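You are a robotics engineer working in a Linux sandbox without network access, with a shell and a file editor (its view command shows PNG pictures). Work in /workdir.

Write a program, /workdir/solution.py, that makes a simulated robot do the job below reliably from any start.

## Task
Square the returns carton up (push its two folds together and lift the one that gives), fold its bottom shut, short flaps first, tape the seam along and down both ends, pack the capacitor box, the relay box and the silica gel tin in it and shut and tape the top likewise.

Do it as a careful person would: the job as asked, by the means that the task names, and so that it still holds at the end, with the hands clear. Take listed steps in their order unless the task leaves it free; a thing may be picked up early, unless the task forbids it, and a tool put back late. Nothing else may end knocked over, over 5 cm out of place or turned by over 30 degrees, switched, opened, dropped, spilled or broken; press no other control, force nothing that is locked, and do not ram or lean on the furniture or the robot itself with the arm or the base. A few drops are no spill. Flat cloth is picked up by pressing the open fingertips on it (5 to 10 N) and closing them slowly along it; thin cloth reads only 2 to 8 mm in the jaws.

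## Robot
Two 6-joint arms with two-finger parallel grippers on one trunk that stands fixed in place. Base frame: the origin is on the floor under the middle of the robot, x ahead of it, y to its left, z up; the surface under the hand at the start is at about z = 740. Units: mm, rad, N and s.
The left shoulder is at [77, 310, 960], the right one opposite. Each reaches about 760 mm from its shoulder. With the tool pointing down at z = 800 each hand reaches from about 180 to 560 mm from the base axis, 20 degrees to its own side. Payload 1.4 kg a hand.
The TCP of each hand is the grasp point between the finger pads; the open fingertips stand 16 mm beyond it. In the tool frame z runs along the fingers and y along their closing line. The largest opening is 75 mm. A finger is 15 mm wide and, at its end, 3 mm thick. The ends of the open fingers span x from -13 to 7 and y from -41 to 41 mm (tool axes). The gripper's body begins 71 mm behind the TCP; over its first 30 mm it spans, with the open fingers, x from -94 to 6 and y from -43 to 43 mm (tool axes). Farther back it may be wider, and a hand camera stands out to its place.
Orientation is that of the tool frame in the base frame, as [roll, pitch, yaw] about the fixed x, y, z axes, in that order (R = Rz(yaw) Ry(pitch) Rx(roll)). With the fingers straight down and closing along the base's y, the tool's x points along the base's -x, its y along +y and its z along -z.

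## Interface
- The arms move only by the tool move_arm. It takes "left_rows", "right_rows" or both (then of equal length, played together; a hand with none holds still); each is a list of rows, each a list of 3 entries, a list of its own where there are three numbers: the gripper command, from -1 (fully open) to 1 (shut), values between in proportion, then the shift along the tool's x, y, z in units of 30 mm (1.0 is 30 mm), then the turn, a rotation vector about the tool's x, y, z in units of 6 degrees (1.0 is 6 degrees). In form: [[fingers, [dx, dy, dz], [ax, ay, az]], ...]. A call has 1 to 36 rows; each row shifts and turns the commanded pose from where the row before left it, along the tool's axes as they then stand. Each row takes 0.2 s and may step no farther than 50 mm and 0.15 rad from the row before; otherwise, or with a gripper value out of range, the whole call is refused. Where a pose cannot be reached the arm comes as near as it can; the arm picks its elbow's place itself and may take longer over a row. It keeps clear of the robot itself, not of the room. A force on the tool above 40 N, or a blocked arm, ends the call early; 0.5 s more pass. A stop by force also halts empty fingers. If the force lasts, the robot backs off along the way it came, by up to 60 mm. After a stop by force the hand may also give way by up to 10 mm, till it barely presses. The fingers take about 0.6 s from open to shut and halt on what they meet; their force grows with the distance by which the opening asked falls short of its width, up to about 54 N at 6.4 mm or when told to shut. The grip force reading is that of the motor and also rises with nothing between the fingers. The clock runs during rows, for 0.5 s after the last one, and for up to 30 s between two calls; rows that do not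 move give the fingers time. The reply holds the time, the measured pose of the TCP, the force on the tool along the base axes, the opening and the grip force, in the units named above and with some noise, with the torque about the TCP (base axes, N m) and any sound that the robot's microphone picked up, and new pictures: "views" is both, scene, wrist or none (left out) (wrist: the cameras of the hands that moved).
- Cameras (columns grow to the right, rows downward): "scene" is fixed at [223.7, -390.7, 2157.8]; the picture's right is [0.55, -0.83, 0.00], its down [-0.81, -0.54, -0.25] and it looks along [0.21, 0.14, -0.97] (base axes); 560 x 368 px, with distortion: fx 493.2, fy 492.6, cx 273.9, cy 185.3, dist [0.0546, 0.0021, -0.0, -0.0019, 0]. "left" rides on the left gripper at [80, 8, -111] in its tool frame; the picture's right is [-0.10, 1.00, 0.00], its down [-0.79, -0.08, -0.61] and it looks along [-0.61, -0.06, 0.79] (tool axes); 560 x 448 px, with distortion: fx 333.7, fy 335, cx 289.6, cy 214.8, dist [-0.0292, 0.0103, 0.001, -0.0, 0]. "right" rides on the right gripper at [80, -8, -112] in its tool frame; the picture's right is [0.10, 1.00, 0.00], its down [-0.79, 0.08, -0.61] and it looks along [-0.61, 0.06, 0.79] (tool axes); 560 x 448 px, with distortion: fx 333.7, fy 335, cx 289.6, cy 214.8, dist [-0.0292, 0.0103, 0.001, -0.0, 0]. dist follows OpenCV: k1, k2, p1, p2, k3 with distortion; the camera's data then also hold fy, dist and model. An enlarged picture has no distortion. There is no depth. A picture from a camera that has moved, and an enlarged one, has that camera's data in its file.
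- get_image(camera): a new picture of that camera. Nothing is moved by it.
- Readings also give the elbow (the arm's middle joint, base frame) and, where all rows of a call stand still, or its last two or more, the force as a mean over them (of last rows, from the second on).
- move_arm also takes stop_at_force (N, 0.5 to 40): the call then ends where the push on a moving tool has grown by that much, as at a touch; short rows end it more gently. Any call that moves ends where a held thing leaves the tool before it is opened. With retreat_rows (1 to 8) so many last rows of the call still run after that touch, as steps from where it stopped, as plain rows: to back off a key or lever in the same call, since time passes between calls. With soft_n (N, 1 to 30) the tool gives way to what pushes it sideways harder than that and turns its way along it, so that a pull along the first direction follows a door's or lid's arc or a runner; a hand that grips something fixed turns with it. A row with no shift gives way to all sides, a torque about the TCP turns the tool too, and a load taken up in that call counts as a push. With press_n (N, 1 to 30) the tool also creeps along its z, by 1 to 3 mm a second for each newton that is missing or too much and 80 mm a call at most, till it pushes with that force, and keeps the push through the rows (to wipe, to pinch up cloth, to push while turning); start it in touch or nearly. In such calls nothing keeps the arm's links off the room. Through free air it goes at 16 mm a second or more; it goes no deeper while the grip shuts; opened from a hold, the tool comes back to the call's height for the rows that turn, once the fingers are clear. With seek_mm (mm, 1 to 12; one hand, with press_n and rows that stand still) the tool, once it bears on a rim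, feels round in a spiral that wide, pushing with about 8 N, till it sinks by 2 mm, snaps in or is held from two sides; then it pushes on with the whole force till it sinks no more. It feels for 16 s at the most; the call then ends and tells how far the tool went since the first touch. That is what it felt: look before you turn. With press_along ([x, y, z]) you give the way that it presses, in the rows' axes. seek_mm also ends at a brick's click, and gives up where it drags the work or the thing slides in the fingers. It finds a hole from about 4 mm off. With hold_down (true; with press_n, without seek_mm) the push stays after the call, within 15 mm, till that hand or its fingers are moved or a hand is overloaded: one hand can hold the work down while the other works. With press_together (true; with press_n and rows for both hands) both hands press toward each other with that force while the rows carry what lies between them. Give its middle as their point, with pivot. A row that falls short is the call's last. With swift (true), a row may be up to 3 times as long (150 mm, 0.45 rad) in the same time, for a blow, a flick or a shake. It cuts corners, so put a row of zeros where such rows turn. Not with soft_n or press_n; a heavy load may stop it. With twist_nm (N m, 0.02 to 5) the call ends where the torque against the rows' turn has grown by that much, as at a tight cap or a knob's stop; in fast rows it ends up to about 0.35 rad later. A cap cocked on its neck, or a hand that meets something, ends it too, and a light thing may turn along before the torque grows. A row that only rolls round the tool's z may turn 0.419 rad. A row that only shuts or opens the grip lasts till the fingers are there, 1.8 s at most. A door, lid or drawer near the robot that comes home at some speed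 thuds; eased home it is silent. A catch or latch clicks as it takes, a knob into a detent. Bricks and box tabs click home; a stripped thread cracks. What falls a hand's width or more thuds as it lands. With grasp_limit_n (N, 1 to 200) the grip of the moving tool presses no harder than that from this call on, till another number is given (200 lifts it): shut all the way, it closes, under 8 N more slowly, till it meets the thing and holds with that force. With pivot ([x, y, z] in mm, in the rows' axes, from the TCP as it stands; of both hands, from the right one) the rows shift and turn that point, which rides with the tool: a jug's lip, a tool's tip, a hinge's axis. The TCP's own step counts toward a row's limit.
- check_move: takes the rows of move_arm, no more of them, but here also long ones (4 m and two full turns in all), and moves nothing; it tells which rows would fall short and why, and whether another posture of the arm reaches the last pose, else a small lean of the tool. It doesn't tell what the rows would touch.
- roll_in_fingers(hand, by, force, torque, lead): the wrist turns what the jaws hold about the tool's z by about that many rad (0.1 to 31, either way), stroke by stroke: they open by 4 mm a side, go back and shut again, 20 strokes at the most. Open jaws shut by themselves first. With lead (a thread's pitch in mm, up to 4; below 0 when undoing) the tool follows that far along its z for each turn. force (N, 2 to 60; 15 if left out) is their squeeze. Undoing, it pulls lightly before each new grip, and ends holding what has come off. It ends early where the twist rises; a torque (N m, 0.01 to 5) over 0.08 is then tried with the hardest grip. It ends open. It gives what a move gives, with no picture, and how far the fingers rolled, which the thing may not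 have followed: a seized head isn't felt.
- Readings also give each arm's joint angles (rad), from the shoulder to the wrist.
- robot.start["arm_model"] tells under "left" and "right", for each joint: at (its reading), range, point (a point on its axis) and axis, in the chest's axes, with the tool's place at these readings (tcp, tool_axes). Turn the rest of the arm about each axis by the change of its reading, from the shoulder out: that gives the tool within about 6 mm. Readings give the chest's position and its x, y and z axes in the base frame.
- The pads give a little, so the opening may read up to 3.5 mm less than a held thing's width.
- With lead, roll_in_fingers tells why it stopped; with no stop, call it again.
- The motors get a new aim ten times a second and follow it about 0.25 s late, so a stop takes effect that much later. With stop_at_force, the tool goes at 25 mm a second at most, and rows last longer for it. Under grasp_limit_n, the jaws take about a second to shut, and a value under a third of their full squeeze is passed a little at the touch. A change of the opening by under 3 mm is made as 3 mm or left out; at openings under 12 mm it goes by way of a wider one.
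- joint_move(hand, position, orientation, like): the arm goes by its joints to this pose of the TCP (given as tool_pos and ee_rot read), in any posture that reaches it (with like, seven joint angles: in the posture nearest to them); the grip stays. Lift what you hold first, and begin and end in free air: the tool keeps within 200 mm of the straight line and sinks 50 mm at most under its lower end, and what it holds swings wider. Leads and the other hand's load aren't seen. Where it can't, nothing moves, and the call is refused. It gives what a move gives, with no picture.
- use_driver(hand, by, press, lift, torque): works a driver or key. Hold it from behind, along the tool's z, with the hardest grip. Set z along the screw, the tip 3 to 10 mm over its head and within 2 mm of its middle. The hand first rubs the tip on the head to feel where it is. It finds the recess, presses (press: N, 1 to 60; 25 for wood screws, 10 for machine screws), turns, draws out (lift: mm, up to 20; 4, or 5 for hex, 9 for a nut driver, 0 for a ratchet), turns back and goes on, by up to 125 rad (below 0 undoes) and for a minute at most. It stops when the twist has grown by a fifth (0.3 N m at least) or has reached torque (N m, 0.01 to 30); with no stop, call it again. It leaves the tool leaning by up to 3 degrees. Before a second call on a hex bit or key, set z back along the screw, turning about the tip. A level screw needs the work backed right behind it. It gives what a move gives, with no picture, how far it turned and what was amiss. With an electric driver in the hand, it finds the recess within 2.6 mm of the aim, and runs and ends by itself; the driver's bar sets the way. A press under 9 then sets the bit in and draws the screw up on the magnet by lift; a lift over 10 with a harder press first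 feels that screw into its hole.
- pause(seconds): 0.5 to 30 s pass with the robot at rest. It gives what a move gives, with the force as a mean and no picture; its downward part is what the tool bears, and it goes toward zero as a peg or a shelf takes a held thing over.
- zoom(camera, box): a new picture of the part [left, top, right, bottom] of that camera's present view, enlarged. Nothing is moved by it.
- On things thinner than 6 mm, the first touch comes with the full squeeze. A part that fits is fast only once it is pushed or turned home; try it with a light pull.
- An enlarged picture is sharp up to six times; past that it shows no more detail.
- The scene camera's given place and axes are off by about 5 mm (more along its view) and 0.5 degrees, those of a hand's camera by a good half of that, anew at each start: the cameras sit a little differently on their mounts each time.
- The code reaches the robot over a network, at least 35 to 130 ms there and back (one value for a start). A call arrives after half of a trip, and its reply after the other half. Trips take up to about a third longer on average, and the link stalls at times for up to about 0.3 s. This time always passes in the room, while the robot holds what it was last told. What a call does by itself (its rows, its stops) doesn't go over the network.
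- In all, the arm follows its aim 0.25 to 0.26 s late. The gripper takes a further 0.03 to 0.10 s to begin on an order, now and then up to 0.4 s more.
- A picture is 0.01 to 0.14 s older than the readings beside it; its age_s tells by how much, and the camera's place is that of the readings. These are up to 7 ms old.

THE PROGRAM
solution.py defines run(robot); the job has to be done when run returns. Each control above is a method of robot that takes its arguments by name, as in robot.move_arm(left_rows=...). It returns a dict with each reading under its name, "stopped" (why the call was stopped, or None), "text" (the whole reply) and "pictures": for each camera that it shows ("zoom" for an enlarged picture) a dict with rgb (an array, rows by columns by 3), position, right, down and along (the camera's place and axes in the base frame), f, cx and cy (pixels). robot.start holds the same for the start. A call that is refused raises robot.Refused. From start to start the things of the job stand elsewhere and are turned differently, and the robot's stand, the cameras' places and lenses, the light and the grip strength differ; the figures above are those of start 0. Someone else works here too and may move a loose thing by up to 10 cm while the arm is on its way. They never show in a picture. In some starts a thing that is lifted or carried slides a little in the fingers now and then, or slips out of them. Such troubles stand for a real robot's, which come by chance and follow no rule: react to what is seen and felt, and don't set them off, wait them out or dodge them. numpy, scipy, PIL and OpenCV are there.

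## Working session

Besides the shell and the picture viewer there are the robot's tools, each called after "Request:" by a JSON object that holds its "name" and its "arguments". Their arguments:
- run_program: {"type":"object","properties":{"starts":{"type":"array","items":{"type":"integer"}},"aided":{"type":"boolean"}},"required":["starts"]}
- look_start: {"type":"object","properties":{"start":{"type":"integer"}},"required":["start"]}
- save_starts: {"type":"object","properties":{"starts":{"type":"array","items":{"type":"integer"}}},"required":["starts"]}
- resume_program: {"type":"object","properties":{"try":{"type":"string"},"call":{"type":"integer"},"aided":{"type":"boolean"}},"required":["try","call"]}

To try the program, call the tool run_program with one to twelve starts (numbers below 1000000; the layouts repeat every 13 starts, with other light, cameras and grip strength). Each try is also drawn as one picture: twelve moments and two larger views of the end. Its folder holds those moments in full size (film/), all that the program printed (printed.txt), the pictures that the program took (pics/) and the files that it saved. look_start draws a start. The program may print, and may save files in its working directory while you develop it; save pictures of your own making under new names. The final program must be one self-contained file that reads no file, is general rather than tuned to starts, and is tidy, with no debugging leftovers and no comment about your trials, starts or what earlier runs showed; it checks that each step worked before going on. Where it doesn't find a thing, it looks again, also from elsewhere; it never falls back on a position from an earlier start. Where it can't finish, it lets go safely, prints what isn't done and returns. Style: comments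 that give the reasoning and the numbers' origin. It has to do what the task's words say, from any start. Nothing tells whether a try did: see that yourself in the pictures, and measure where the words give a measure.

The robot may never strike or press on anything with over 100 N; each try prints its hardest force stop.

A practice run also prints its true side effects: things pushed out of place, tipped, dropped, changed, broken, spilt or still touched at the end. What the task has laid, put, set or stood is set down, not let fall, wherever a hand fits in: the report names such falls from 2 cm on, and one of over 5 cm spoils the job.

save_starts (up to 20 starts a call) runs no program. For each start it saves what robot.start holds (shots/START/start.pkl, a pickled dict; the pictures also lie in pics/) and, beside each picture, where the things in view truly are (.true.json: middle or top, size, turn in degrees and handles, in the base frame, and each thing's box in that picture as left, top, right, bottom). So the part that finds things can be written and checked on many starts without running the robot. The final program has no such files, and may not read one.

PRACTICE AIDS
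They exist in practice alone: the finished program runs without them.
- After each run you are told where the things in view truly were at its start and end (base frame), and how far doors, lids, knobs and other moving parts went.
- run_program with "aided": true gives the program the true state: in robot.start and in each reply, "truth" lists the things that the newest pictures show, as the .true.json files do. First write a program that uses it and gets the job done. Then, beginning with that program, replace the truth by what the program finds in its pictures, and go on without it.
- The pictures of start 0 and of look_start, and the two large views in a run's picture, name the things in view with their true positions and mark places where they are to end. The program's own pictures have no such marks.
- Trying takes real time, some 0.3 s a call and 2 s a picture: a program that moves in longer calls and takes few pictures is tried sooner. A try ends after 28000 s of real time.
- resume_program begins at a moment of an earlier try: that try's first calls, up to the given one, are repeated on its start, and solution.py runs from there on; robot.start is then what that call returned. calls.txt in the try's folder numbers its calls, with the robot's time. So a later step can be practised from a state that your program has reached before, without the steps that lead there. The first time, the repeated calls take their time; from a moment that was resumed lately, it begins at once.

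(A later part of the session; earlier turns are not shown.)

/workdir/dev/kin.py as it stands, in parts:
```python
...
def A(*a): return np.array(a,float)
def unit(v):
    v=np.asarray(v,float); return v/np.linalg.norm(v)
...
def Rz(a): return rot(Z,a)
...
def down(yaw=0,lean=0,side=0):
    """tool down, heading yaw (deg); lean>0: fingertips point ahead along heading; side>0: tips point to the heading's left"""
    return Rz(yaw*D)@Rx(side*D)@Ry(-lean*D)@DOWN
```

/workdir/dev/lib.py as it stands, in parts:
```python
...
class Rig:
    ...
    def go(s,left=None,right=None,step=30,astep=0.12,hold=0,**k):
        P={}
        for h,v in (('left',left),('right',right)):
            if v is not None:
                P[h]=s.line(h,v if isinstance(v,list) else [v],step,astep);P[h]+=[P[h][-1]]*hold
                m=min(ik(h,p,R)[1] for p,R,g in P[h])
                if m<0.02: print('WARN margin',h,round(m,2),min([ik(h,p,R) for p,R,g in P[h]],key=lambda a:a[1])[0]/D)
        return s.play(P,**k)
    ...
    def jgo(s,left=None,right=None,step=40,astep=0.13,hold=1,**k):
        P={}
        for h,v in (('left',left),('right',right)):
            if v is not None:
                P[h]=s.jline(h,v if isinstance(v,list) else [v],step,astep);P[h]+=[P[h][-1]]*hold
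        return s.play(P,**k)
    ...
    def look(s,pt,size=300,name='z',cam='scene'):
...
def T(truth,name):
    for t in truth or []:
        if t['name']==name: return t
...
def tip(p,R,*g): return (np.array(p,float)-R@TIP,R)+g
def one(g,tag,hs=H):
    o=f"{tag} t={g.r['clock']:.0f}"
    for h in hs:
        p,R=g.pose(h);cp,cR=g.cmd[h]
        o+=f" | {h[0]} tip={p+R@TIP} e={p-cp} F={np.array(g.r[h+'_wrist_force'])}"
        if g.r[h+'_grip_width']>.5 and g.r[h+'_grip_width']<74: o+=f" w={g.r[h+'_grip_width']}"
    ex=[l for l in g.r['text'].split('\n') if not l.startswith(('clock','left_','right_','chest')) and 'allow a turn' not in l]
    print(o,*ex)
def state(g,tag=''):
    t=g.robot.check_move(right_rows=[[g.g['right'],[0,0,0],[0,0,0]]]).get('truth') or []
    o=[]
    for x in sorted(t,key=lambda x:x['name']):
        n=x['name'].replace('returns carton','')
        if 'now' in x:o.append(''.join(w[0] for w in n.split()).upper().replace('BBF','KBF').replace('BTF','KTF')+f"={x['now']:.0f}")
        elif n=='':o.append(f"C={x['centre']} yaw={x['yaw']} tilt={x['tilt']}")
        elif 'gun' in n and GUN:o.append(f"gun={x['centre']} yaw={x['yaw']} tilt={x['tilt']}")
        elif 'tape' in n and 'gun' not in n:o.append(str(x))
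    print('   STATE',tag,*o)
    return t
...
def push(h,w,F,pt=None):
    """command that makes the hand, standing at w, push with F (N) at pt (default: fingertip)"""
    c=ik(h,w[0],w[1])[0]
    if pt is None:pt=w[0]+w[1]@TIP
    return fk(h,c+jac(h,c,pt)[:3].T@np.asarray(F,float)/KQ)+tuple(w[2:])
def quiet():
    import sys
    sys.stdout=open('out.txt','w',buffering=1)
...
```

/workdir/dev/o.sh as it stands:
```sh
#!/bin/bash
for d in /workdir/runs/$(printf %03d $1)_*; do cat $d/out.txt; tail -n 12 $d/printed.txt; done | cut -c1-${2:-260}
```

```bash
cd /workdir; ls runs; dev/o.sh 10 | sed 's/KBF.*LW/LW/'; dev/o.sh 11| sed 's/KBF.*LW/LW/'
```

```text
002_start0
003_start0
004_start6
005_start6
006_start6
007_start6
008_start6
009_start6
010_start19
010_start6
   STATE  C=[491.0, -7.0, 742.0] yaw=-85.0 tilt=0 LW=2
near t=8 | l tip=[479.7 121.7 740.8] e=[0.4 0.4 5.1] F=[-2.1  4.1  8.3] | r tip=[ 515.  -298.8  742.2] e=[-1.4  0.1 -1.7] F=[-2.7  1.3  0.8]
touch t=10 | l tip=[479.  120.4 741.6] e=[0.8 8.8 0.4] F=[1.4 7.1 7. ] | r tip=[ 515.8 -288.1  749.4] e=[ 1.5 -6.6 -4.2] F=[-3.1 -1.6  0.1]
(4, 12) t=12 | l tip=[478.8 118.6 741.8] e=[ 2.5 20.1 -7.6] F=[ 0.6 13.5  7.8] | r tip=[ 518.3 -285.3  770.2] e=[  5.6 -14.8  -9.8] F=[ 4.6 -8.1 -1.1]
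   STATE  C=[491.0, 3.0, 747.0] yaw=-85.0 tilt=3 LW=2 RBF=-0 RW=2
(4, 17) t=13 | l tip=[478.  116.4 742.4] e=[  3.3  26.8 -13.3] F=[-0.4 15.3  5.3] | r tip=[ 521.1 -282.5  772.1] e=[ 10.  -22.9 -15.4] F=[  3.7 -13.4   0.2]
   STATE  C=[492.0, 2.0, 742.0] yaw=-84.0 tilt=0 LW=9 RBF=-0 RW=9
   STATE  C=[491.0, -7.0, 742.0] yaw=-85.0 tilt=0 LW=2
near t=9 | l tip=[478.6 122.1 740.9] e=[-0.7  0.9  5.1] F=[-2.9  5.4  9.8] | r tip=[ 515.4 -298.8  742.7] e=[-1.   0.1 -1.2] F=[ 2.8 -1.3 -0.7]
touch t=11 | l tip=[477.3 116.6 741.7] e=[-0.9  5.1  0.4] F=[-1.6  4.2  4.4] | r tip=[ 517.2 -291.2  746.5] e=[ 2.9 -9.6 -7. ] F=[-4.  -3.3  1.2]
(4, 12) t=13 | l tip=[476.8 114.4 742.2] e=[ 0.6 16.  -7.3] F=[-1.4 11.   3.9] | r tip=[ 519.4 -289.1  767.5] e=[  6.7 -18.4 -12.4] F=[ 4.7 -9.6 -0.3]
   STATE  C=[493.0, -1.0, 748.0] yaw=-84.0 tilt=3 LW=2 RBF=-0 RW=2
(4, 17) t=14 | l tip=[476.4 113.3 742.8] e=[  1.8  23.8 -12.9] F=[ 2.2 14.2  6.7] | r tip=[ 521.5 -286.8  768.8] e=[ 10.4 -26.9 -18.4] F=[  2.5 -12.5   0.3]
   STATE  C=[493.0, -1.0, 749.0] yaw=-84.0 tilt=3 LW=2 RBF=-0 RW=2
(4, 22) t=16 | l tip=[474.5 112.1 743.1] e=[  1.8  31.3 -19.1] F=[-0.6 16.3  2.4] | r tip=[ 525.2 -284.2  770.9] e=[ 15.6 -34.6 -24.2] F=[  2.4 -18.    0.7]
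   STATE  C=[493.0, -1.0, 749.0] yaw=-83.0 tilt=3 LW=2 RBF=-0 RW=2
(4, 27) t=17 | l tip=[471.2 111.1 743.3] e=[  0.9  38.5 -25.7] F=[ 0.5 20.5  3.8] | r tip=[ 528.  -281.1  772.2] e=[ 20.  -41.3 -31.1] F=[  2.1 -20.6   0.6]
   STATE  C=[492.0, 0.0, 749.0] yaw=-82.0 tilt=4 LW=2 RBF=-0 RW=2
near t=24 | l tip=[478.4 121.2 740.9] e=[-0.9 -0.1  5.2] F=[-1.5  3.7  7.7] | r tip=[ 515.1 -298.8  745.4] e=[-1.3 -0.  -0.6] F=[ 1.8 -0.7 -1.2]
touch t=26 | l tip=[478.2 119.7 741.5] e=[-0.   8.1  0.3] F=[-2.4  7.7  6.7] | r tip=[ 516.3 -288.5  751.2] e=[ 2.1 -7.1 -4.4] F=[-1.3 -3.7  0.1]
(6, 12) t=28 | l tip=[475.7 100.3 748.6] e=[-0.4  2.9 -1.5] F=[-1.4  0.3  0.3] | r tip=[ 512.4 -270.4  780.5] e=[ 0.1 -0.5 -2. ] F=[ 3.6 -1.7 -1.5]
   STATE  C=[487.0, -18.0, 742.0] yaw=-83.0 tilt=0 LW=2 RBF=-0 RW=2
(6, 17) t=29 | l tip=[474.6  89.5 755.1] e=[ 0.3  1.6 -1.7] F=[ 1.4 -0.6 -0.1] | r tip=[ 510.1 -258.9  789.9] e=[-0.3 -0.4 -0.4] F=[-2.1  0.9  1.4]
   STATE  C=[487.0, -18.0, 742.0] yaw=-83.0 tilt=0 LW=2 RBF=-0 RW=2
(6, 22) t=31 | l tip=[474.   79.9 762.9] e=[ 1.6  1.2 -0.8] F=[-1.9 -0.3  0.6] | r tip=[ 508.1 -247.8  797.4] e=[-0.6  0.1 -1.1] F=[ 1.6 -0.5 -0.2]
   STATE  C=[487.0, -18.0, 742.0] yaw=-83.0 tilt=0 LW=2 RBF=-0 RW=2
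(6, 27) t=32 | l tip=[470.4  72.4 769.1] e=[ 0.4  2.4 -1.8] F=[ 1.5 -0.1 -0.2] | r tip=[ 506.7 -238.2  807.2] e=[-0.2 -0.4  0.1] F=[-0.6 -0.2 -0.6]
   STATE  C=[487.0, -18.0, 742.0] yaw=-83.0 tilt=0 LW=2 RBF=-0 RW=2
near t=39 | l tip=[479.8 120.9 741.1] e=[ 0.4 -0.3  5.3] F=[-0.8  5.3  7. ] | r tip=[ 516.5 -297.2  749.1] e=[0.1 1.5 1. ] F=[ 2.4 -2.   0.9]
touch t=41 | l tip=[479.3 113.7 742.2] e=[1.1 2.4 0.8] F=[-0.6  0.8  2. ] | r tip=[ 515.1 -281.5  758.1] e=[ 1.  -0.4  0.3] F=[ 0.5 -0.7 -0.6]
(8, 12) t=43 | l tip=[475.3  99.3 748.1] e=[-0.8  1.8 -1.9] F=[ 1.5  0.3 -1.3] | r tip=[ 511.6 -270.8  783.4] e=[-0.6 -0.9 -1.1] F=[ 0.9 -0.4 -0.4]
   STATE  C=[487.0, -20.0, 742.0] yaw=-82.0 tilt=0 LW=2 RBF=0 RW=2
(8, 17) t=44 | l tip=[474.6  89.4 756. ] e=[ 0.3  1.4 -0.7] F=[ 1.7  0.6 -0.8] | r tip=[ 510.3 -259.1  792.5] e=[-0.2 -0.4  0.4] F=[-2.7  0.6  0.5]
   STATE  C=[487.0, -20.0, 742.0] yaw=-82.0 tilt=0 LW=2 RBF=0 RW=2
(8, 22) t=46 | l tip=[473.2  80.7 763.2] e=[ 0.9  2.  -0.5] F=[ 0.1  0.4 -0.2] | r tip=[ 508.7 -247.7  799.2] e=[ 0.1  0.3 -1. ] F=[ 0.9 -1.1  0.1]
   STATE  C=[487.0, -20.0, 742.0] yaw=-82.0 tilt=0 LW=2 RBF=0 RW=2
(8, 27) t=47 | l tip=[470.3  71.2 769.8] e=[ 0.3  1.2 -1.1] F=[ 1.4 -0.1 -1.7] | r tip=[ 507.  -237.9  808.5] e=[ 0.2  0.1 -0.3] F=[ 0.9 -0.8 -1.1]
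   STATE  C=[487.0, -20.0, 742.0] yaw=-82.0 tilt=0 LW=2 RBF=0 RW=2
near t=54 | l tip=[479.6 121.5 740.9] e=[0.4 0.3 5.2] F=[-1.6  4.1  8.3] | r tip=[ 517.1 -298.2  749.8] e=[ 0.6  0.6 -0.2] F=[ 3.5 -2.2 -1.4]
touch t=56 | l tip=[478.5 113.1 742.1] e=[0.2 1.9 0.7] F=[-0.2  0.9  1.5] | r tip=[ 512.9 -280.6  757.9] e=[-1.2  0.6 -1.9] F=[ 1.5 -1.2 -0.8]
(10, 12) t=58 | l tip=[476.9  98.7 749.5] e=[ 0.8  1.4 -0.6] F=[-1.5  1.3  0.4] | r tip=[ 512.  -269.7  784.5] e=[-0.3  0.3 -1.9] F=[ 1.5 -1.6 -1.4]
   STATE  C=[487.0, -17.0, 742.0] yaw=-82.0 tilt=0 LW=2 RBF=0 RW=2
(10, 17) t=59 | l tip=[475.7  89.1 756. ] e=[ 1.4  1.3 -0.8] F=[-1.6  1.1 -0.1] | r tip=[ 511.4 -258.2  794. ] e=[0.9 0.5 0. ] F=[-0.6  0.1  0.7]
   STATE  C=[487.0, -17.0, 742.0] yaw=-82.0 tilt=0 LW=2 RBF=0 RW=2
(10, 22) t=61 | l tip=[473.2  79.6 762.6] e=[ 0.9  0.9 -1.1] F=[ 1.6  0.2 -0.4] | r tip=[ 509.1 -247.5  801.5] e=[ 0.5  0.6 -0.5] F=[-1.7  1.3  0.6]
   STATE  C=[487.0, -17.0, 742.0] yaw=-82.0 tilt=0 LW=2 RBF=0 RW=2
(10, 27) t=62 | l tip=[470.3  70.7 769.5] e=[ 0.3  0.7 -1.5] F=[ 2.4 -0.4 -0.7] | r tip=[ 507.3 -238.5  809.2] e=[ 0.4 -0.4 -1.4] F=[ 0.6 -0.2 -0.9]
   STATE  C=[487.0, -17.0, 742.0] yaw=-82.0 tilt=0 LW=2 RBF=0 RW=2
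near t=69 | l tip=[479.7 121.9 741.2] e=[0.4 0.7 5.4] F=[-2.8  5.4  7.9] | r tip=[ 516.7 -298.5  751.6] e=[ 0.2  0.3 -0.4] F=[ 2.2 -1.6  0.5]
touch t=71 | l tip=[479.3 119.7 741.7] e=[1.1 8.1 0.5] F=[1.2 4.9 5.8] | r tip=[ 513.5 -281.   760.3] e=[-0.6  0.2 -1.5] F=[ 0.2 -0.6  0.1]
(12, 12) t=73 | l tip=[476.1  98.9 750. ] e=[ 0.1  1.6 -0.1] F=[-1.4  0.3  0.9] | r tip=[ 513.3 -270.3  786.6] e=[ 1.  -0.3 -1.6] F=[-1.3  0.8  0.5]
   STATE  C=[488.0, -17.0, 742.0] yaw=-82.0 tilt=0 LW=2 RBF=0 RW=2
(12, 17) t=74 | l tip=[474.8  89.9 756.1] e=[ 0.5  2.  -0.6] F=[ 1.8  0.9 -1.2] | r tip=[ 509.7 -258.7  793.5] e=[-0.8  0.2 -2.3] F=[ 2.1 -0.6 -0.4]
   STATE  C=[488.0, -17.0, 742.0] yaw=-82.0 tilt=0 LW=2 RBF=0 RW=2
(12, 22) t=76 | l tip=[473.2  80.2 763.7] e=[ 0.9  1.6 -0. ] F=[-1.  -0.4  0.3] | r tip=[ 509.5 -248.8  803.4] e=[ 0.9 -0.5 -0.4] F=[-1.6  1.   0.8]
   STATE  C=[488.0, -17.0, 742.0] yaw=-82.0 tilt=0 LW=2 RBF=0 RW=2
(12, 27) t=77 | l tip=[470.4  71.7 770. ] e=[ 0.4  1.7 -0.9] F=[ 1.5  1.5 -0.4] | r tip=[ 506.8 -238.1  810.8] e=[-0.1  0.2 -1.5] F=[ 2.4 -1.4 -0.7]
   STATE  C=[488.0, -17.0, 742.0] yaw=-82.0 tilt=0 LW=2 RBF=0 RW=2cat: '/workdir/runs/011_*/out.txt': No such file or directory
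tail: cannot open '/workdir/runs/011_*/printed.txt' for reading: No such file or directory
```

```bash
cd /workdir; cat > solution.py <<'E'
import sys; sys.path.insert(0,'/workdir/dev')
from lib import *
def run(robot):
    quiet()
    g=Rig(robot)
    def frame():
        t=T(state(g),'returns carton');return A(*t['centre'][:2],740),t['yaw']+90
    C,yaw=frame()
    u=Rz((yaw-90)*D)@X;v=np.cross(Z,u)
    P=lambda a,b,c:C+a*u+b*v+c*Z
    RL=down(yaw,5,-33);RR=down(yaw,15,40)
    g.jgo(left=tip(P(-130,0,120),RL,1),right=tip(P(305,0,120),RR,1),hold=2)
    L=lambda f:push('left',tip(P(-123,0,2),RL),f*u-4*Z)
    def at(z,f,du=0):
        c=A(293+du,z);d=unit(c-A(-120,0))
        return push('right',tip(P(c[0],0,c[1]),RR),-f*(d[0]*u+d[1]*Z))
    z=4
    g.go(left=tip(P(-132,0,4),RL),right=at(z+4,0,12),hold=1,step=15)
    g.go(left=tip(P(-130,0,2),RL),right=at(z,0,12),hold=1,step=15)
    g.go(left=L(0),right=at(z,0,0),hold=1,step=4)
    g.go(left=L(4),right=at(z,7,0),hold=1,step=4);one(g,'touch')
    for f in (12,17,22):
        g.go(left=L(f*.8),right=at(z+20,f),hold=1,step=6);t=state(g)
        if T(t,'returns carton left wall')['now']>4:break
    else: return
    C,yaw=frame()
    def arc(a,f):
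        c=A(117+167*np.cos(a*D),3+167*np.sin(a*D));d=unit(c-A(-120,0));c=c+d*3
        return push('right',tip(P(c[0],0,c[1]),RR),-f*(d[0]*u+d[1]*Z))
    for a,f in ((14,12),(20,10),(30,9),(45,8),(60,8),(75,8),(90,8)):
        g.go(left=L(f*.5),right=arc(a,f),hold=1,step=6);one(g,a);state(g)
    for top in (90,100,110,120):
        g.go(right=[arc(a,8) for a in range(70,top+1,10)],hold=3,step=8);one(g,top);state(g,'bent')
        g.look(P(85,0,50),450,'s')
        g.go(right=[arc(a,2) for a in range(top,45,-10)],hold=1,step=8);one(g,top);state(g,'free')
        robot.pause(seconds=3);state(g,'3 s later')
E
python3 - <<'E'
s=open('/workdir/dev/lib.py').read()
s=s.replace("        if 'now' in x:o.append(","        if 'now' in x and (abs(x['now'])<1 or 'back wall' in n):continue\n        if 'now' in x:o.append(")
open('/workdir/dev/lib.py','w').write(s)
E
```

```text
(no output)
```

Request:
{"name": "run_program", "arguments": {"starts": [19], "aided": true}}

```text
start 19: the program ran to its end; ended at 14 s after 12 calls; force stops 0; side effects: w carton is still touched; w carton right is still touched; picture: runs/011_start19/film.png
truly, at the start (base frame, mm): returns carton middle [491.0, -7.0, 742.0], turned -85.0 degrees; capacitor box middle [599.0, 328.0, 769.0], turned -21.0 degrees; returns carton inside top [446.0, -10.0, 828.0], turned -85.0 degrees; relay box middle [494.0, 263.0, 766.0], turned -79.0 degrees; silica gel tin middle [611.0, 191.0, 769.0], turned -178.0 degrees; returns carton back bottom flap middle [412.0, -184.0, 752.0], turned to 0.0 degrees (shut 90.0, open 0.0); returns carton front bottom flap middle [397.0, -15.0, 742.0], turned to 0.0 degrees (shut 90.0, open 0.0); returns carton left bottom flap middle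 [398.0, 21.0, 749.0], turned to 0.0 degrees (shut 90.0, open 0.0); returns board middle [492.0, 263.0, 744.0], turned -79.0 degrees; returns carton back wall middle [505.0, -176.0, 752.0], turned to 178.0 degrees (shut 90.0, open 0.0); returns carton left wall middle [488.0, 28.0, 749.0], turned to 2.0 degrees (shut 90.0, open 0.0); returns carton back top flap middle [599.0, -168.0, 752.0], turned to 0.0 degrees (shut 90.0, open 0.0); returns carton front top flap middle [584.0, 1.0, 742.0], turned to 0.0 degrees (shut 90.0, open 0.0); returns carton left top flap middle [578.0, 36.0, 749.0], turned to 0.0 degrees (shut 90.0, open 0.0)
truly, at the end (base frame, mm): returns carton middle [491.0, -1.0, 750.0], turned -83.0 degrees; capacitor box middle [599.0, 328.0, 769.0], turned -21.0 degrees; returns carton inside top [446.0, -1.0, 836.0], turned -83.0 degrees; relay box middle [494.0, 263.0, 766.0], turned -79.0 degrees; silica gel tin middle [611.0, 191.0, 769.0], turned -178.0 degrees; returns carton left wall middle [486.0, 34.0, 754.0], turned to 2.0 degrees (shut 90.0, open 0.0); returns carton right wall middle [517.0, -204.0, 766.0], turned to 2.0 degrees (shut 90.0, open 0.0); returns carton left bottom flap middle [397.0, 23.0, 754.0], turned to 0.0 degrees (shut 90.0, open 0.0); returns carton right bottom flap middle [428.0, -215.0, 766.0], turned to -0.0 degrees (shut 90.0, open 0.0); returns carton back wall middle [512.0, -168.0, 771.0], turned to 178.0 degrees (shut 90.0, open 0.0); returns carton left top flap middle [575.0, 46.0, 754.0], turned to 0.0 degrees (shut 90.0, open 0.0); returns board middle [492.0, 263.0, 744.0], turned -79.0 degrees; returns carton front bottom flap middle [398.0, -13.0, 750.0], turned to 0.0 degrees (shut 90.0, open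 0.0); returns carton back bottom flap middle [419.0, -180.0, 771.0], turned to 0.0 degrees (shut 90.0, open 0.0); returns carton front top flap middle [584.0, 11.0, 750.0], turned to 0.0 degrees (shut 90.0, open 0.0); returns carton back top flap middle [605.0, -156.0, 771.0], turned to 0.0 degrees (shut 90.0, open 0.0)
truly, parts that move: returns carton back bottom flap turns from 90 (shut) to 0 (open) degrees: 0 at the start, 0 to 0 on the way, 0 at the end; returns carton front bottom flap turns from 90 (shut) to 0 (open) degrees: 0 at the start, 0 to 0 on the way, 0 at the end; returns carton left bottom flap turns from 90 (shut) to 0 (open) degrees: 0 at the start, 0 to 0 on the way, 0 at the end; returns carton back wall turns from 90 (shut) to 0 (open) degrees: 178 at the start, 178 to 178 on the way, 178 at the end; returns carton left wall turns from 90 (shut) to 0 (open) degrees: 2 at the start, 2 to 2 on the way, 2 at the end; returns carton back top flap turns from 90 (shut) to 0 (open) degrees: 0 at the start, 0 to 0 on the way, 0 at the end; returns carton front top flap turns from 90 (shut) to 0 (open) degrees: 0 at the start, 0 to 0 on the way, 0 at the end; returns carton left top flap turns from 90 (shut) to 0 (open) degrees: 0 at the start, 0 to 0 on the way, 0 at the end
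```

```bash
cd /workdir; dev/o.sh 11
```

```text
   STATE  C=[491.0, -7.0, 742.0] yaw=-85.0 tilt=0 LW=2
touch t=10 | l tip=[478.9 116.8 741.8] e=[0.6 5.3 0.5] F=[-0.1  3.9  4.5] | r tip=[ 517.5 -290.8  747.9] e=[ 3.2 -9.2 -5.7] F=[-3.6 -2.4  0.3]
   STATE  C=[492.0, -1.0, 749.0] yaw=-84.0 tilt=3 LW=2
   STATE  C=[493.0, -1.0, 749.0] yaw=-84.0 tilt=3 LW=2
   STATE  C=[491.0, -1.0, 750.0] yaw=-83.0 tilt=4 LW=2
```

```bash
cd /workdir; ls; ls runs; cat dev/kin.py; cat dev/lib.py; cat solution.py; cat dev/o.sh; cat dev/mont.py
```

```text
dev
pics
runs
shots
solution.py
start0
002_start0
003_start0
004_start6
005_start6
006_start6
007_start6
008_start6
009_start6
010_start19
010_start6
011_start19
import numpy as np
from scipy.spatial.transform import Rotation as Ro
np.set_printoptions(precision=1,suppress=True,linewidth=170)
def A(*a): return np.array(a,float)
def unit(v):
    v=np.asarray(v,float); return v/np.linalg.norm(v)
def rot(axis,a): return Ro.from_rotvec(unit(axis)*a).as_matrix()
X,Y,Z=np.eye(3)
D=np.pi/180
def Rz(a): return rot(Z,a)
def Ry(a): return rot(Y,a)
def Rx(a): return rot(X,a)
def rv(R): return Ro.from_matrix(R).as_rotvec()
R_FWD=np.array([[0,0,1],[0,1,0],[-1,0,0]],float)
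LO=A(-2.583,-1.536,0.035,-1.536,-1.536,-2.059); HI=A(3.019,2.059,3.054,1.536,1.536,2.059)
SIDE={'left':1,'right':-1}
def canon(h,q):
    s=-SIDE[h]
    return A(s*q[0],q[1],q[3],q[4],-s*(q[5]-np.pi/2),s*q[6])
def uncanon(h,c):
    s=-SIDE[h]
    return [s*c[0],c[1],0.0,c[2],c[3],-s*c[4]+np.pi/2,s*c[5]]
def fk(h,c,full=False):
    o=A(60,300*SIDE[h],960)
    R1=Rz(c[0]); p2=o+R1@A(20,0,0)
    R2=R1@Ry(c[1]); p3=p2+R2@A(0,0,264)
    R3=R2@Ry(c[2]-np.pi/2); p4=p3+R3@A(245,0,60)
    R4=R3@Ry(c[3]); p5=p4+R4@A(74,0,0)
    R5=R4@Rz(c[4]); R6=R5@Rx(c[5])
    R=R6@R_FWD; p=p5+R@A(44,0,166.3)
    if full: return p,R,[o,p2,p3,p4,p5],[Z,R1@Y,R1@Y,R1@Y,R4@Z,R5@X]
    return p,R
def wrap(a): return (a+np.pi)%(2*np.pi)-np.pi
def ik(h,p,R):
    """returns (c, margin)  margin<0 unreachable"""
    o=A(60,300*SIDE[h],960)
    w=p-R@A(44,0,166.3)-o
    a1=np.arctan2(w[1],w[0]); R1=Rz(a1)
    w=R1.T@w; M=R1.T@R@R_FWD.T
    pitch=np.arctan2(-M[2,0],M[0,0]); yaw=np.arcsin(np.clip(M[1,0],-1,1)); roll=np.arctan2(-M[1,2],M[1,1])
    u=w-Ry(pitch)@A(74,0,0)-A(20,0,0)
    d=np.hypot(u[0],u[2]); l1,l2=264,np.hypot(245,60)
    cs=(d*d-l1*l1-l2*l2)/(2*l1*l2)
    e=np.arccos(np.clip(cs,-1,1))
    a2=np.arctan2(u[0],u[2])-np.arctan2(l2*np.sin(e),l1+l2*np.cos(e))
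    a3=e+np.arctan2(60,245)
    a4=wrap(pitch-(a2+a3-np.pi/2))
    c=A(a1,a2,a3,a4,yaw,roll)
    m=min((c[1:]-LO[1:]).min(),(HI[1:]-c[1:]).min(),(l1+l2-d)/200)
    return c,m
def tool(z,y=None,x=None):
    z=unit(z)
    if y is not None:
        y=np.asarray(y,float);y=unit(y-z*(y@z)); x=np.cross(y,z)
    else:
        x=np.asarray(x,float);x=unit(x-z*(x@z)); y=np.cross(z,x)
    return np.column_stack([x,y,z])
DOWN=tool(-Z,Y)
def down(yaw=0,lean=0,side=0):
    """tool down, heading yaw (deg); lean>0: fingertips point ahead along heading; side>0: tips point to the heading's left"""
    return Rz(yaw*D)@Rx(side*D)@Ry(-lean*D)@DOWN
import cv2,pickle,time,os
from kin import *
H=('left','right')
class Rig:
    def __init__(s,robot,cmd=None):
        s.robot=robot; s.r=robot.start; s.n=0
        s.cmd={h:s.pose(h) for h in H}
        s.g={h:(-1.0 if s.r[h+'_grip_width']>70 else 1.0) for h in H}
    def pose(s,h):
        return np.array(s.r[h+'_tool_pos'],float),Ro.from_euler('xyz',s.r[h+'_ee_rot']).as_matrix()
    def say(s,tag=''):
        o=[f"[{tag}] t={s.r['clock']:.1f} stop={s.r['stopped']}"]
        for h in H:
            p,R=s.pose(h);cp,cR=s.cmd[h]
            o.append(f"   {h[0]} p={p} err={p-cp} aerr={rv(R@cR.T)/D} F={np.array(s.r[h+'_wrist_force'])} T={s.r[h+'_ft_torque']} w={s.r[h+'_grip_width']} gf={s.r[h+'_gripper_force']}")
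        ex=[l for l in s.r['text'].split('\n') if not l.startswith(('clock','left_','right_','chest'))]
        print('\n'.join(o+['   | '+l for l in ex]))
    def call(s,**k):
        s.r=s.robot.move_arm(**k)
        if not s.r['stopped'] and 'out of reach' not in s.r['text']:
            pickle.dump((dict(s.cmd),{k:v for k,v in s.r.items() if k not in('pictures','truth')}),open('log.pkl','ab'))
        return s.r
    def play(s,paths,views=None,**k):
        """paths: hand -> list of (p,R,g) one per row"""
        n=max(len(v) for v in paths.values())
        paths={h:list(v)+[v[-1]]*(n-len(v)) for h,v in paths.items()}
        for i in range(0,n,36):
            a={}
            for h,v in paths.items():
                p0,R0=s.cmd[h];rows=[]
                for p,R,g in v[i:i+36]:
                    rows.append([float(g),(R0.T@(p-p0)/30).tolist(),(rv(R0.T@R)/(6*D)).tolist()]);p0,R0=p,R
                a[h+'_rows']=rows;s.cmd[h]=(p0,R0);s.g[h]=g
            if views and i+36>=n: a['views']=views
            s.call(**a,**k)
            if s.r['stopped'] or 'out of reach' in s.r['text']:
                print('STOPPED',[l for l in s.r['text'].split('\n') if not l.startswith(('clock','left_','right_','chest')) and 'allow a turn' not in l])
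                for h in paths: s.cmd[h]=s.pose(h)
                break
        return s.r
    def line(s,h,pts,step=30,astep=0.12,n=None):
        out=[];p0,R0=s.cmd[h];g=s.g[h]
        for w in pts:
            p=p0 if w[0] is None else np.array(w[0],float);R=R0 if len(w)<2 or w[1] is None else w[1]
            if len(w)>2:g=w[2]
            v=rv(R0.T@R);m=n or max(1,int(np.ceil(max(np.linalg.norm(p-p0)/step,np.linalg.norm(v)/astep))))
            for i in range(1,m+1): out.append((p0+(p-p0)*i/m,R0@Ro.from_rotvec(v*i/m).as_matrix(),g))
            p0,R0=p,R
        return out
    def go(s,left=None,right=None,step=30,astep=0.12,hold=0,**k):
        P={}
        for h,v in (('left',left),('right',right)):
            if v is not None:
                P[h]=s.line(h,v if isinstance(v,list) else [v],step,astep);P[h]+=[P[h][-1]]*hold
                m=min(ik(h,p,R)[1] for p,R,g in P[h])
                if m<0.02: print('WARN margin',h,round(m,2),min([ik(h,p,R) for p,R,g in P[h]],key=lambda a:a[1])[0]/D)
        return s.play(P,**k)
    def jline(s,h,pts,step=40,astep=0.13):
        out=[];p0,R0=s.cmd[h];g=s.g[h]
        for w in pts:
            p,R=np.array(w[0],float),w[1]
            if len(w)>2:g=w[2]
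            c0=ik(h,p0,R0)[0];c1,m=ik(h,p,R)
            if m<0.02: print('WARN target margin',h,round(m,2),p,c1/D)
            c1=np.clip(c1,LO+.01,HI-.01)
            for n in range(1,200):
                ps=[(p0,R0)]+[fk(h,c0+(c1-c0)*i/n) for i in range(1,n+1)]
                if all(np.linalg.norm(a[0]-b[0])<step and np.linalg.norm(rv(a[1].T@b[1]))<astep for a,b in zip(ps,ps[1:])):break
            out+=[(a,b,g) for a,b in ps[1:]];p0,R0=ps[-1]
        return out
    def jgo(s,left=None,right=None,step=40,astep=0.13,hold=1,**k):
        P={}
        for h,v in (('left',left),('right',right)):
            if v is not None:
                P[h]=s.jline(h,v if isinstance(v,list) else [v],step,astep);P[h]+=[P[h][-1]]*hold
        return s.play(P,**k)
    def grip(s,h,g,n=2,**k):
        return s.play({h:[s.cmd[h]+(g,)]*n},**k)
    def pic(s,cam,name=None,box=None):
        r=s.robot.get_image(camera=cam) if box is None else s.robot.zoom(camera=cam,box=box)
        p=r['pictures'][cam if box is None else 'zoom']
        if name:
            s.n+=1;f=f'v{s.n:02d}_{name}'
            cv2.imwrite(f+'.png',p['rgb'][:,:,::-1]);pickle.dump((p,{k:v for k,v in s.r.items() if k!='pictures'},r.get('truth')),open(f+'.pkl','wb'))
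        s.truth=r.get('truth')
        return p
    def look(s,pt,size=300,name='z',cam='scene'):
        c=s.robot.start['pictures'].get(cam) if cam=='scene' else None
        if c is None:
            if not hasattr(s,'sc') or cam!='scene': c=s.pic(cam)
            else: c=s.sc
        if cam=='scene': s.sc=c
        u=project(c,pt);d=(np.array(pt)-c['position'])@c['along'];w=size*c['f']/d/2
        hh,ww=c['rgb'].shape[:2];w2=min(w*ww/hh,ww/2);w=min(w,hh/2)
        x=np.clip(u[0],w2,ww-w2);y=np.clip(u[1],w,hh-w)
        return s.pic(cam,name,[int(x-w2),int(y-w),int(x+w2),int(y+w)])
def project(c,P):
    d=np.asarray(P,float)-c['position'];z=d@c['along'];x=d@c['right']/z;y=d@c['down']/z
    if 'dist' in c:
        k1,k2,p1,p2,k3=c['dist'];r=x*x+y*y;f=1+k1*r+k2*r*r+k3*r**3
        x,y=x*f+2*p1*x*y+p2*(r+2*x*x),y*f+p1*(r+2*y*y)+2*p2*x*y
    return np.stack([c['cx']+c['f']*x,c['cy']+c.get('fy',c['f'])*y],-1)
def ray(c,uv):
    uv=np.asarray(uv,float);x=(uv[...,0]-c['cx'])/c['f'];y=(uv[...,1]-c['cy'])/c.get('fy',c['f'])
    if 'dist' in c:
        k1,k2,p1,p2,k3=c['dist'];x0,y0=x,y
        for _ in range(8):
            r=x*x+y*y;f=1+k1*r+k2*r*r+k3*r**3
            x,y=(x0-2*p1*x*y-p2*(r+2*x*x))/f,(y0-p1*(r+2*y*y)-2*p2*x*y)/f
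    return x[...,None]*c['right']+y[...,None]*c['down']+c['along']
def onz(c,uv,z):
    d=ray(c,uv);return c['position']+d*((z-c['position'][2])/d[...,2])[...,None]
def T(truth,name):
    for t in truth or []:
        if t['name']==name: return t
GUN=False
TIP=A(-3,0,16)
def tip(p,R,*g): return (np.array(p,float)-R@TIP,R)+g
def one(g,tag,hs=H):
    o=f"{tag} t={g.r['clock']:.0f}"
    for h in hs:
        p,R=g.pose(h);cp,cR=g.cmd[h]
        o+=f" | {h[0]} tip={p+R@TIP} e={p-cp} F={np.array(g.r[h+'_wrist_force'])}"
        if g.r[h+'_grip_width']>.5 and g.r[h+'_grip_width']<74: o+=f" w={g.r[h+'_grip_width']}"
    ex=[l for l in g.r['text'].split('\n') if not l.startswith(('clock','left_','right_','chest')) and 'allow a turn' not in l]
    print(o,*ex)
def state(g,tag=''):
    t=g.robot.check_move(right_rows=[[g.g['right'],[0,0,0],[0,0,0]]]).get('truth') or []
    o=[]
    for x in sorted(t,key=lambda x:x['name']):
        n=x['name'].replace('returns carton','')
        if 'now' in x and (abs(x['now'])<1 or 'back wall' in n):continue
        if 'now' in x:o.append(''.join(w[0] for w in n.split()).upper().replace('BBF','KBF').replace('BTF','KTF')+f"={x['now']:.0f}")
        elif n=='':o.append(f"C={x['centre']} yaw={x['yaw']} tilt={x['tilt']}")
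        elif 'gun' in n and GUN:o.append(f"gun={x['centre']} yaw={x['yaw']} tilt={x['tilt']}")
        elif 'tape' in n and 'gun' not in n:o.append(str(x))
    print('   STATE',tag,*o)
    return t
KQ=A(280,350,350,30,11.5,9)
def jac(h,c,pt=None):
    p,R,P,Ax=fk(h,c,True);P=[P[0],P[1],P[2],P[3],P[4],P[4]]
    if pt is not None:p=pt
    return np.array([np.r_[np.cross(a,(p-o)/1000),a] for a,o in zip(Ax,P)]).T
def push(h,w,F,pt=None):
    """command that makes the hand, standing at w, push with F (N) at pt (default: fingertip)"""
    c=ik(h,w[0],w[1])[0]
    if pt is None:pt=w[0]+w[1]@TIP
    return fk(h,c+jac(h,c,pt)[:3].T@np.asarray(F,float)/KQ)+tuple(w[2:])
def quiet():
    import sys
    sys.stdout=open('out.txt','w',buffering=1)
CAM={'left':A(80,8,-111),'right':A(80,-8,-112)}
def campose(h,target,direction,dist,minz=760,rolls=range(-180,180,10),ups=(12,20,27)):
    """tool pose that puts the camera at target - dist*direction with the target in the free upper part of the picture"""
    d=unit(direction);cp=np.array(target,float)-dist*d;best=None
    for up in ups:
      dt=A(-np.sin((38-up)*D),0,np.cos((38-up)*D))
      B=np.column_stack([dt,Y,np.cross(dt,Y)])
      for r in rolls:
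        e=unit(np.cross(Z,d)) if abs(d[2])<.99 else Y;e=rot(d,r*D)@e
        R=np.column_stack([d,e,np.cross(d,e)])@B.T;p=cp-R@CAM[h]
        pts=[p+R@A(x,y,z) for x,y,z in [(0,41,16),(0,-41,16),(-94,70,-71),(-94,-70,-71),(6,70,-71),(6,-70,-71),(-44,0,-200)]]
        if min(q[2] for q in pts)<minz:continue
        m=ik(h,p,R)[1]
        if best is None or m>best[0]:best=(m,p,R)
    if best is None or best[0]<.03:print('WARN campose',best and best[0])
    return best[1],best[2]
import sys; sys.path.insert(0,'/workdir/dev')
from lib import *
def run(robot):
    quiet()
    g=Rig(robot)
    def frame():
        t=T(state(g),'returns carton');return A(*t['centre'][:2],740),t['yaw']+90
    C,yaw=frame()
    u=Rz((yaw-90)*D)@X;v=np.cross(Z,u)
    P=lambda a,b,c:C+a*u+b*v+c*Z
    RL=down(yaw,5,-33);RR=down(yaw,15,40)
    g.jgo(left=tip(P(-130,0,120),RL,1),right=tip(P(305,0,120),RR,1),hold=2)
    L=lambda f:push('left',tip(P(-123,0,2),RL),f*u-4*Z)
    def at(z,f,du=0):
        c=A(293+du,z);d=unit(c-A(-120,0))
        return push('right',tip(P(c[0],0,c[1]),RR),-f*(d[0]*u+d[1]*Z))
    z=4
    g.go(left=tip(P(-132,0,4),RL),right=at(z+4,0,12),hold=1,step=15)
    g.go(left=tip(P(-130,0,2),RL),right=at(z,0,12),hold=1,step=15)
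    g.go(left=L(0),right=at(z,0,0),hold=1,step=4)
    g.go(left=L(4),right=at(z,7,0),hold=1,step=4);one(g,'touch')
    for f in (12,17,22):
        g.go(left=L(f*.8),right=at(z+20,f),hold=1,step=6);t=state(g)
        if T(t,'returns carton left wall')['now']>4:break
    else: return
    C,yaw=frame()
    def arc(a,f):
        c=A(117+167*np.cos(a*D),3+167*np.sin(a*D));d=unit(c-A(-120,0));c=c+d*3
        return push('right',tip(P(c[0],0,c[1]),RR),-f*(d[0]*u+d[1]*Z))
    for a,f in ((14,12),(20,10),(30,9),(45,8),(60,8),(75,8),(90,8)):
        g.go(left=L(f*.5),right=arc(a,f),hold=1,step=6);one(g,a);state(g)
    for top in (90,100,110,120):
        g.go(right=[arc(a,8) for a in range(70,top+1,10)],hold=3,step=8);one(g,top);state(g,'bent')
        g.look(P(85,0,50),450,'s')
        g.go(right=[arc(a,2) for a in range(top,45,-10)],hold=1,step=8);one(g,top);state(g,'free')
        robot.pause(seconds=3);state(g,'3 s later')
#!/bin/bash
for d in /workdir/runs/$(printf %03d $1)_*; do cat $d/out.txt; tail -n 12 $d/printed.txt; done | cut -c1-${2:-260}
import sys,glob,cv2,numpy as np,os
# mont.py run pattern cols [scale]
run=sorted(glob.glob(f'/workdir/runs/{int(sys.argv[1]):03d}_*')) if sys.argv[1].isdigit() else [sys.argv[1]]
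pats=sys.argv[2].split(',') if len(sys.argv)>2 else ['v*.png']
cols=int(sys.argv[3]) if len(sys.argv)>3 else 3
sc=float(sys.argv[4]) if len(sys.argv)>4 else 1
fs=[f for r in run for p in pats for f in sorted(glob.glob(r+'/'+p)) if f.endswith(('.png','.jpg'))]
ims=[cv2.imread(f) for f in fs]
W=int(560*sc);ims=[cv2.resize(i,(W,int(i.shape[0]*W/i.shape[1])),interpolation=cv2.INTER_AREA if sc<1 else cv2.INTER_CUBIC) for i in ims]
for i,f in zip(ims,fs):
    cv2.putText(i,os.path.basename(f)[:-4],(3,14),0,.5,(0,0,0),3);cv2.putText(i,os.path.basename(f)[:-4],(3,14),0,.5,(0,255,255),1)
rows=[]
for i in range(0,len(ims),cols):
    r=ims[i:i+cols];h=max(a.shape[0] for a in r);o=np.zeros((h,W*cols,3),np.uint8)
    for j,a in enumerate(r):o[:a.shape[0],j*W:(j+1)*W]=a
    rows.append(o)
cv2.imwrite('/tmp/a.png',np.vstack(rows));print(len(ims),'pics')
```

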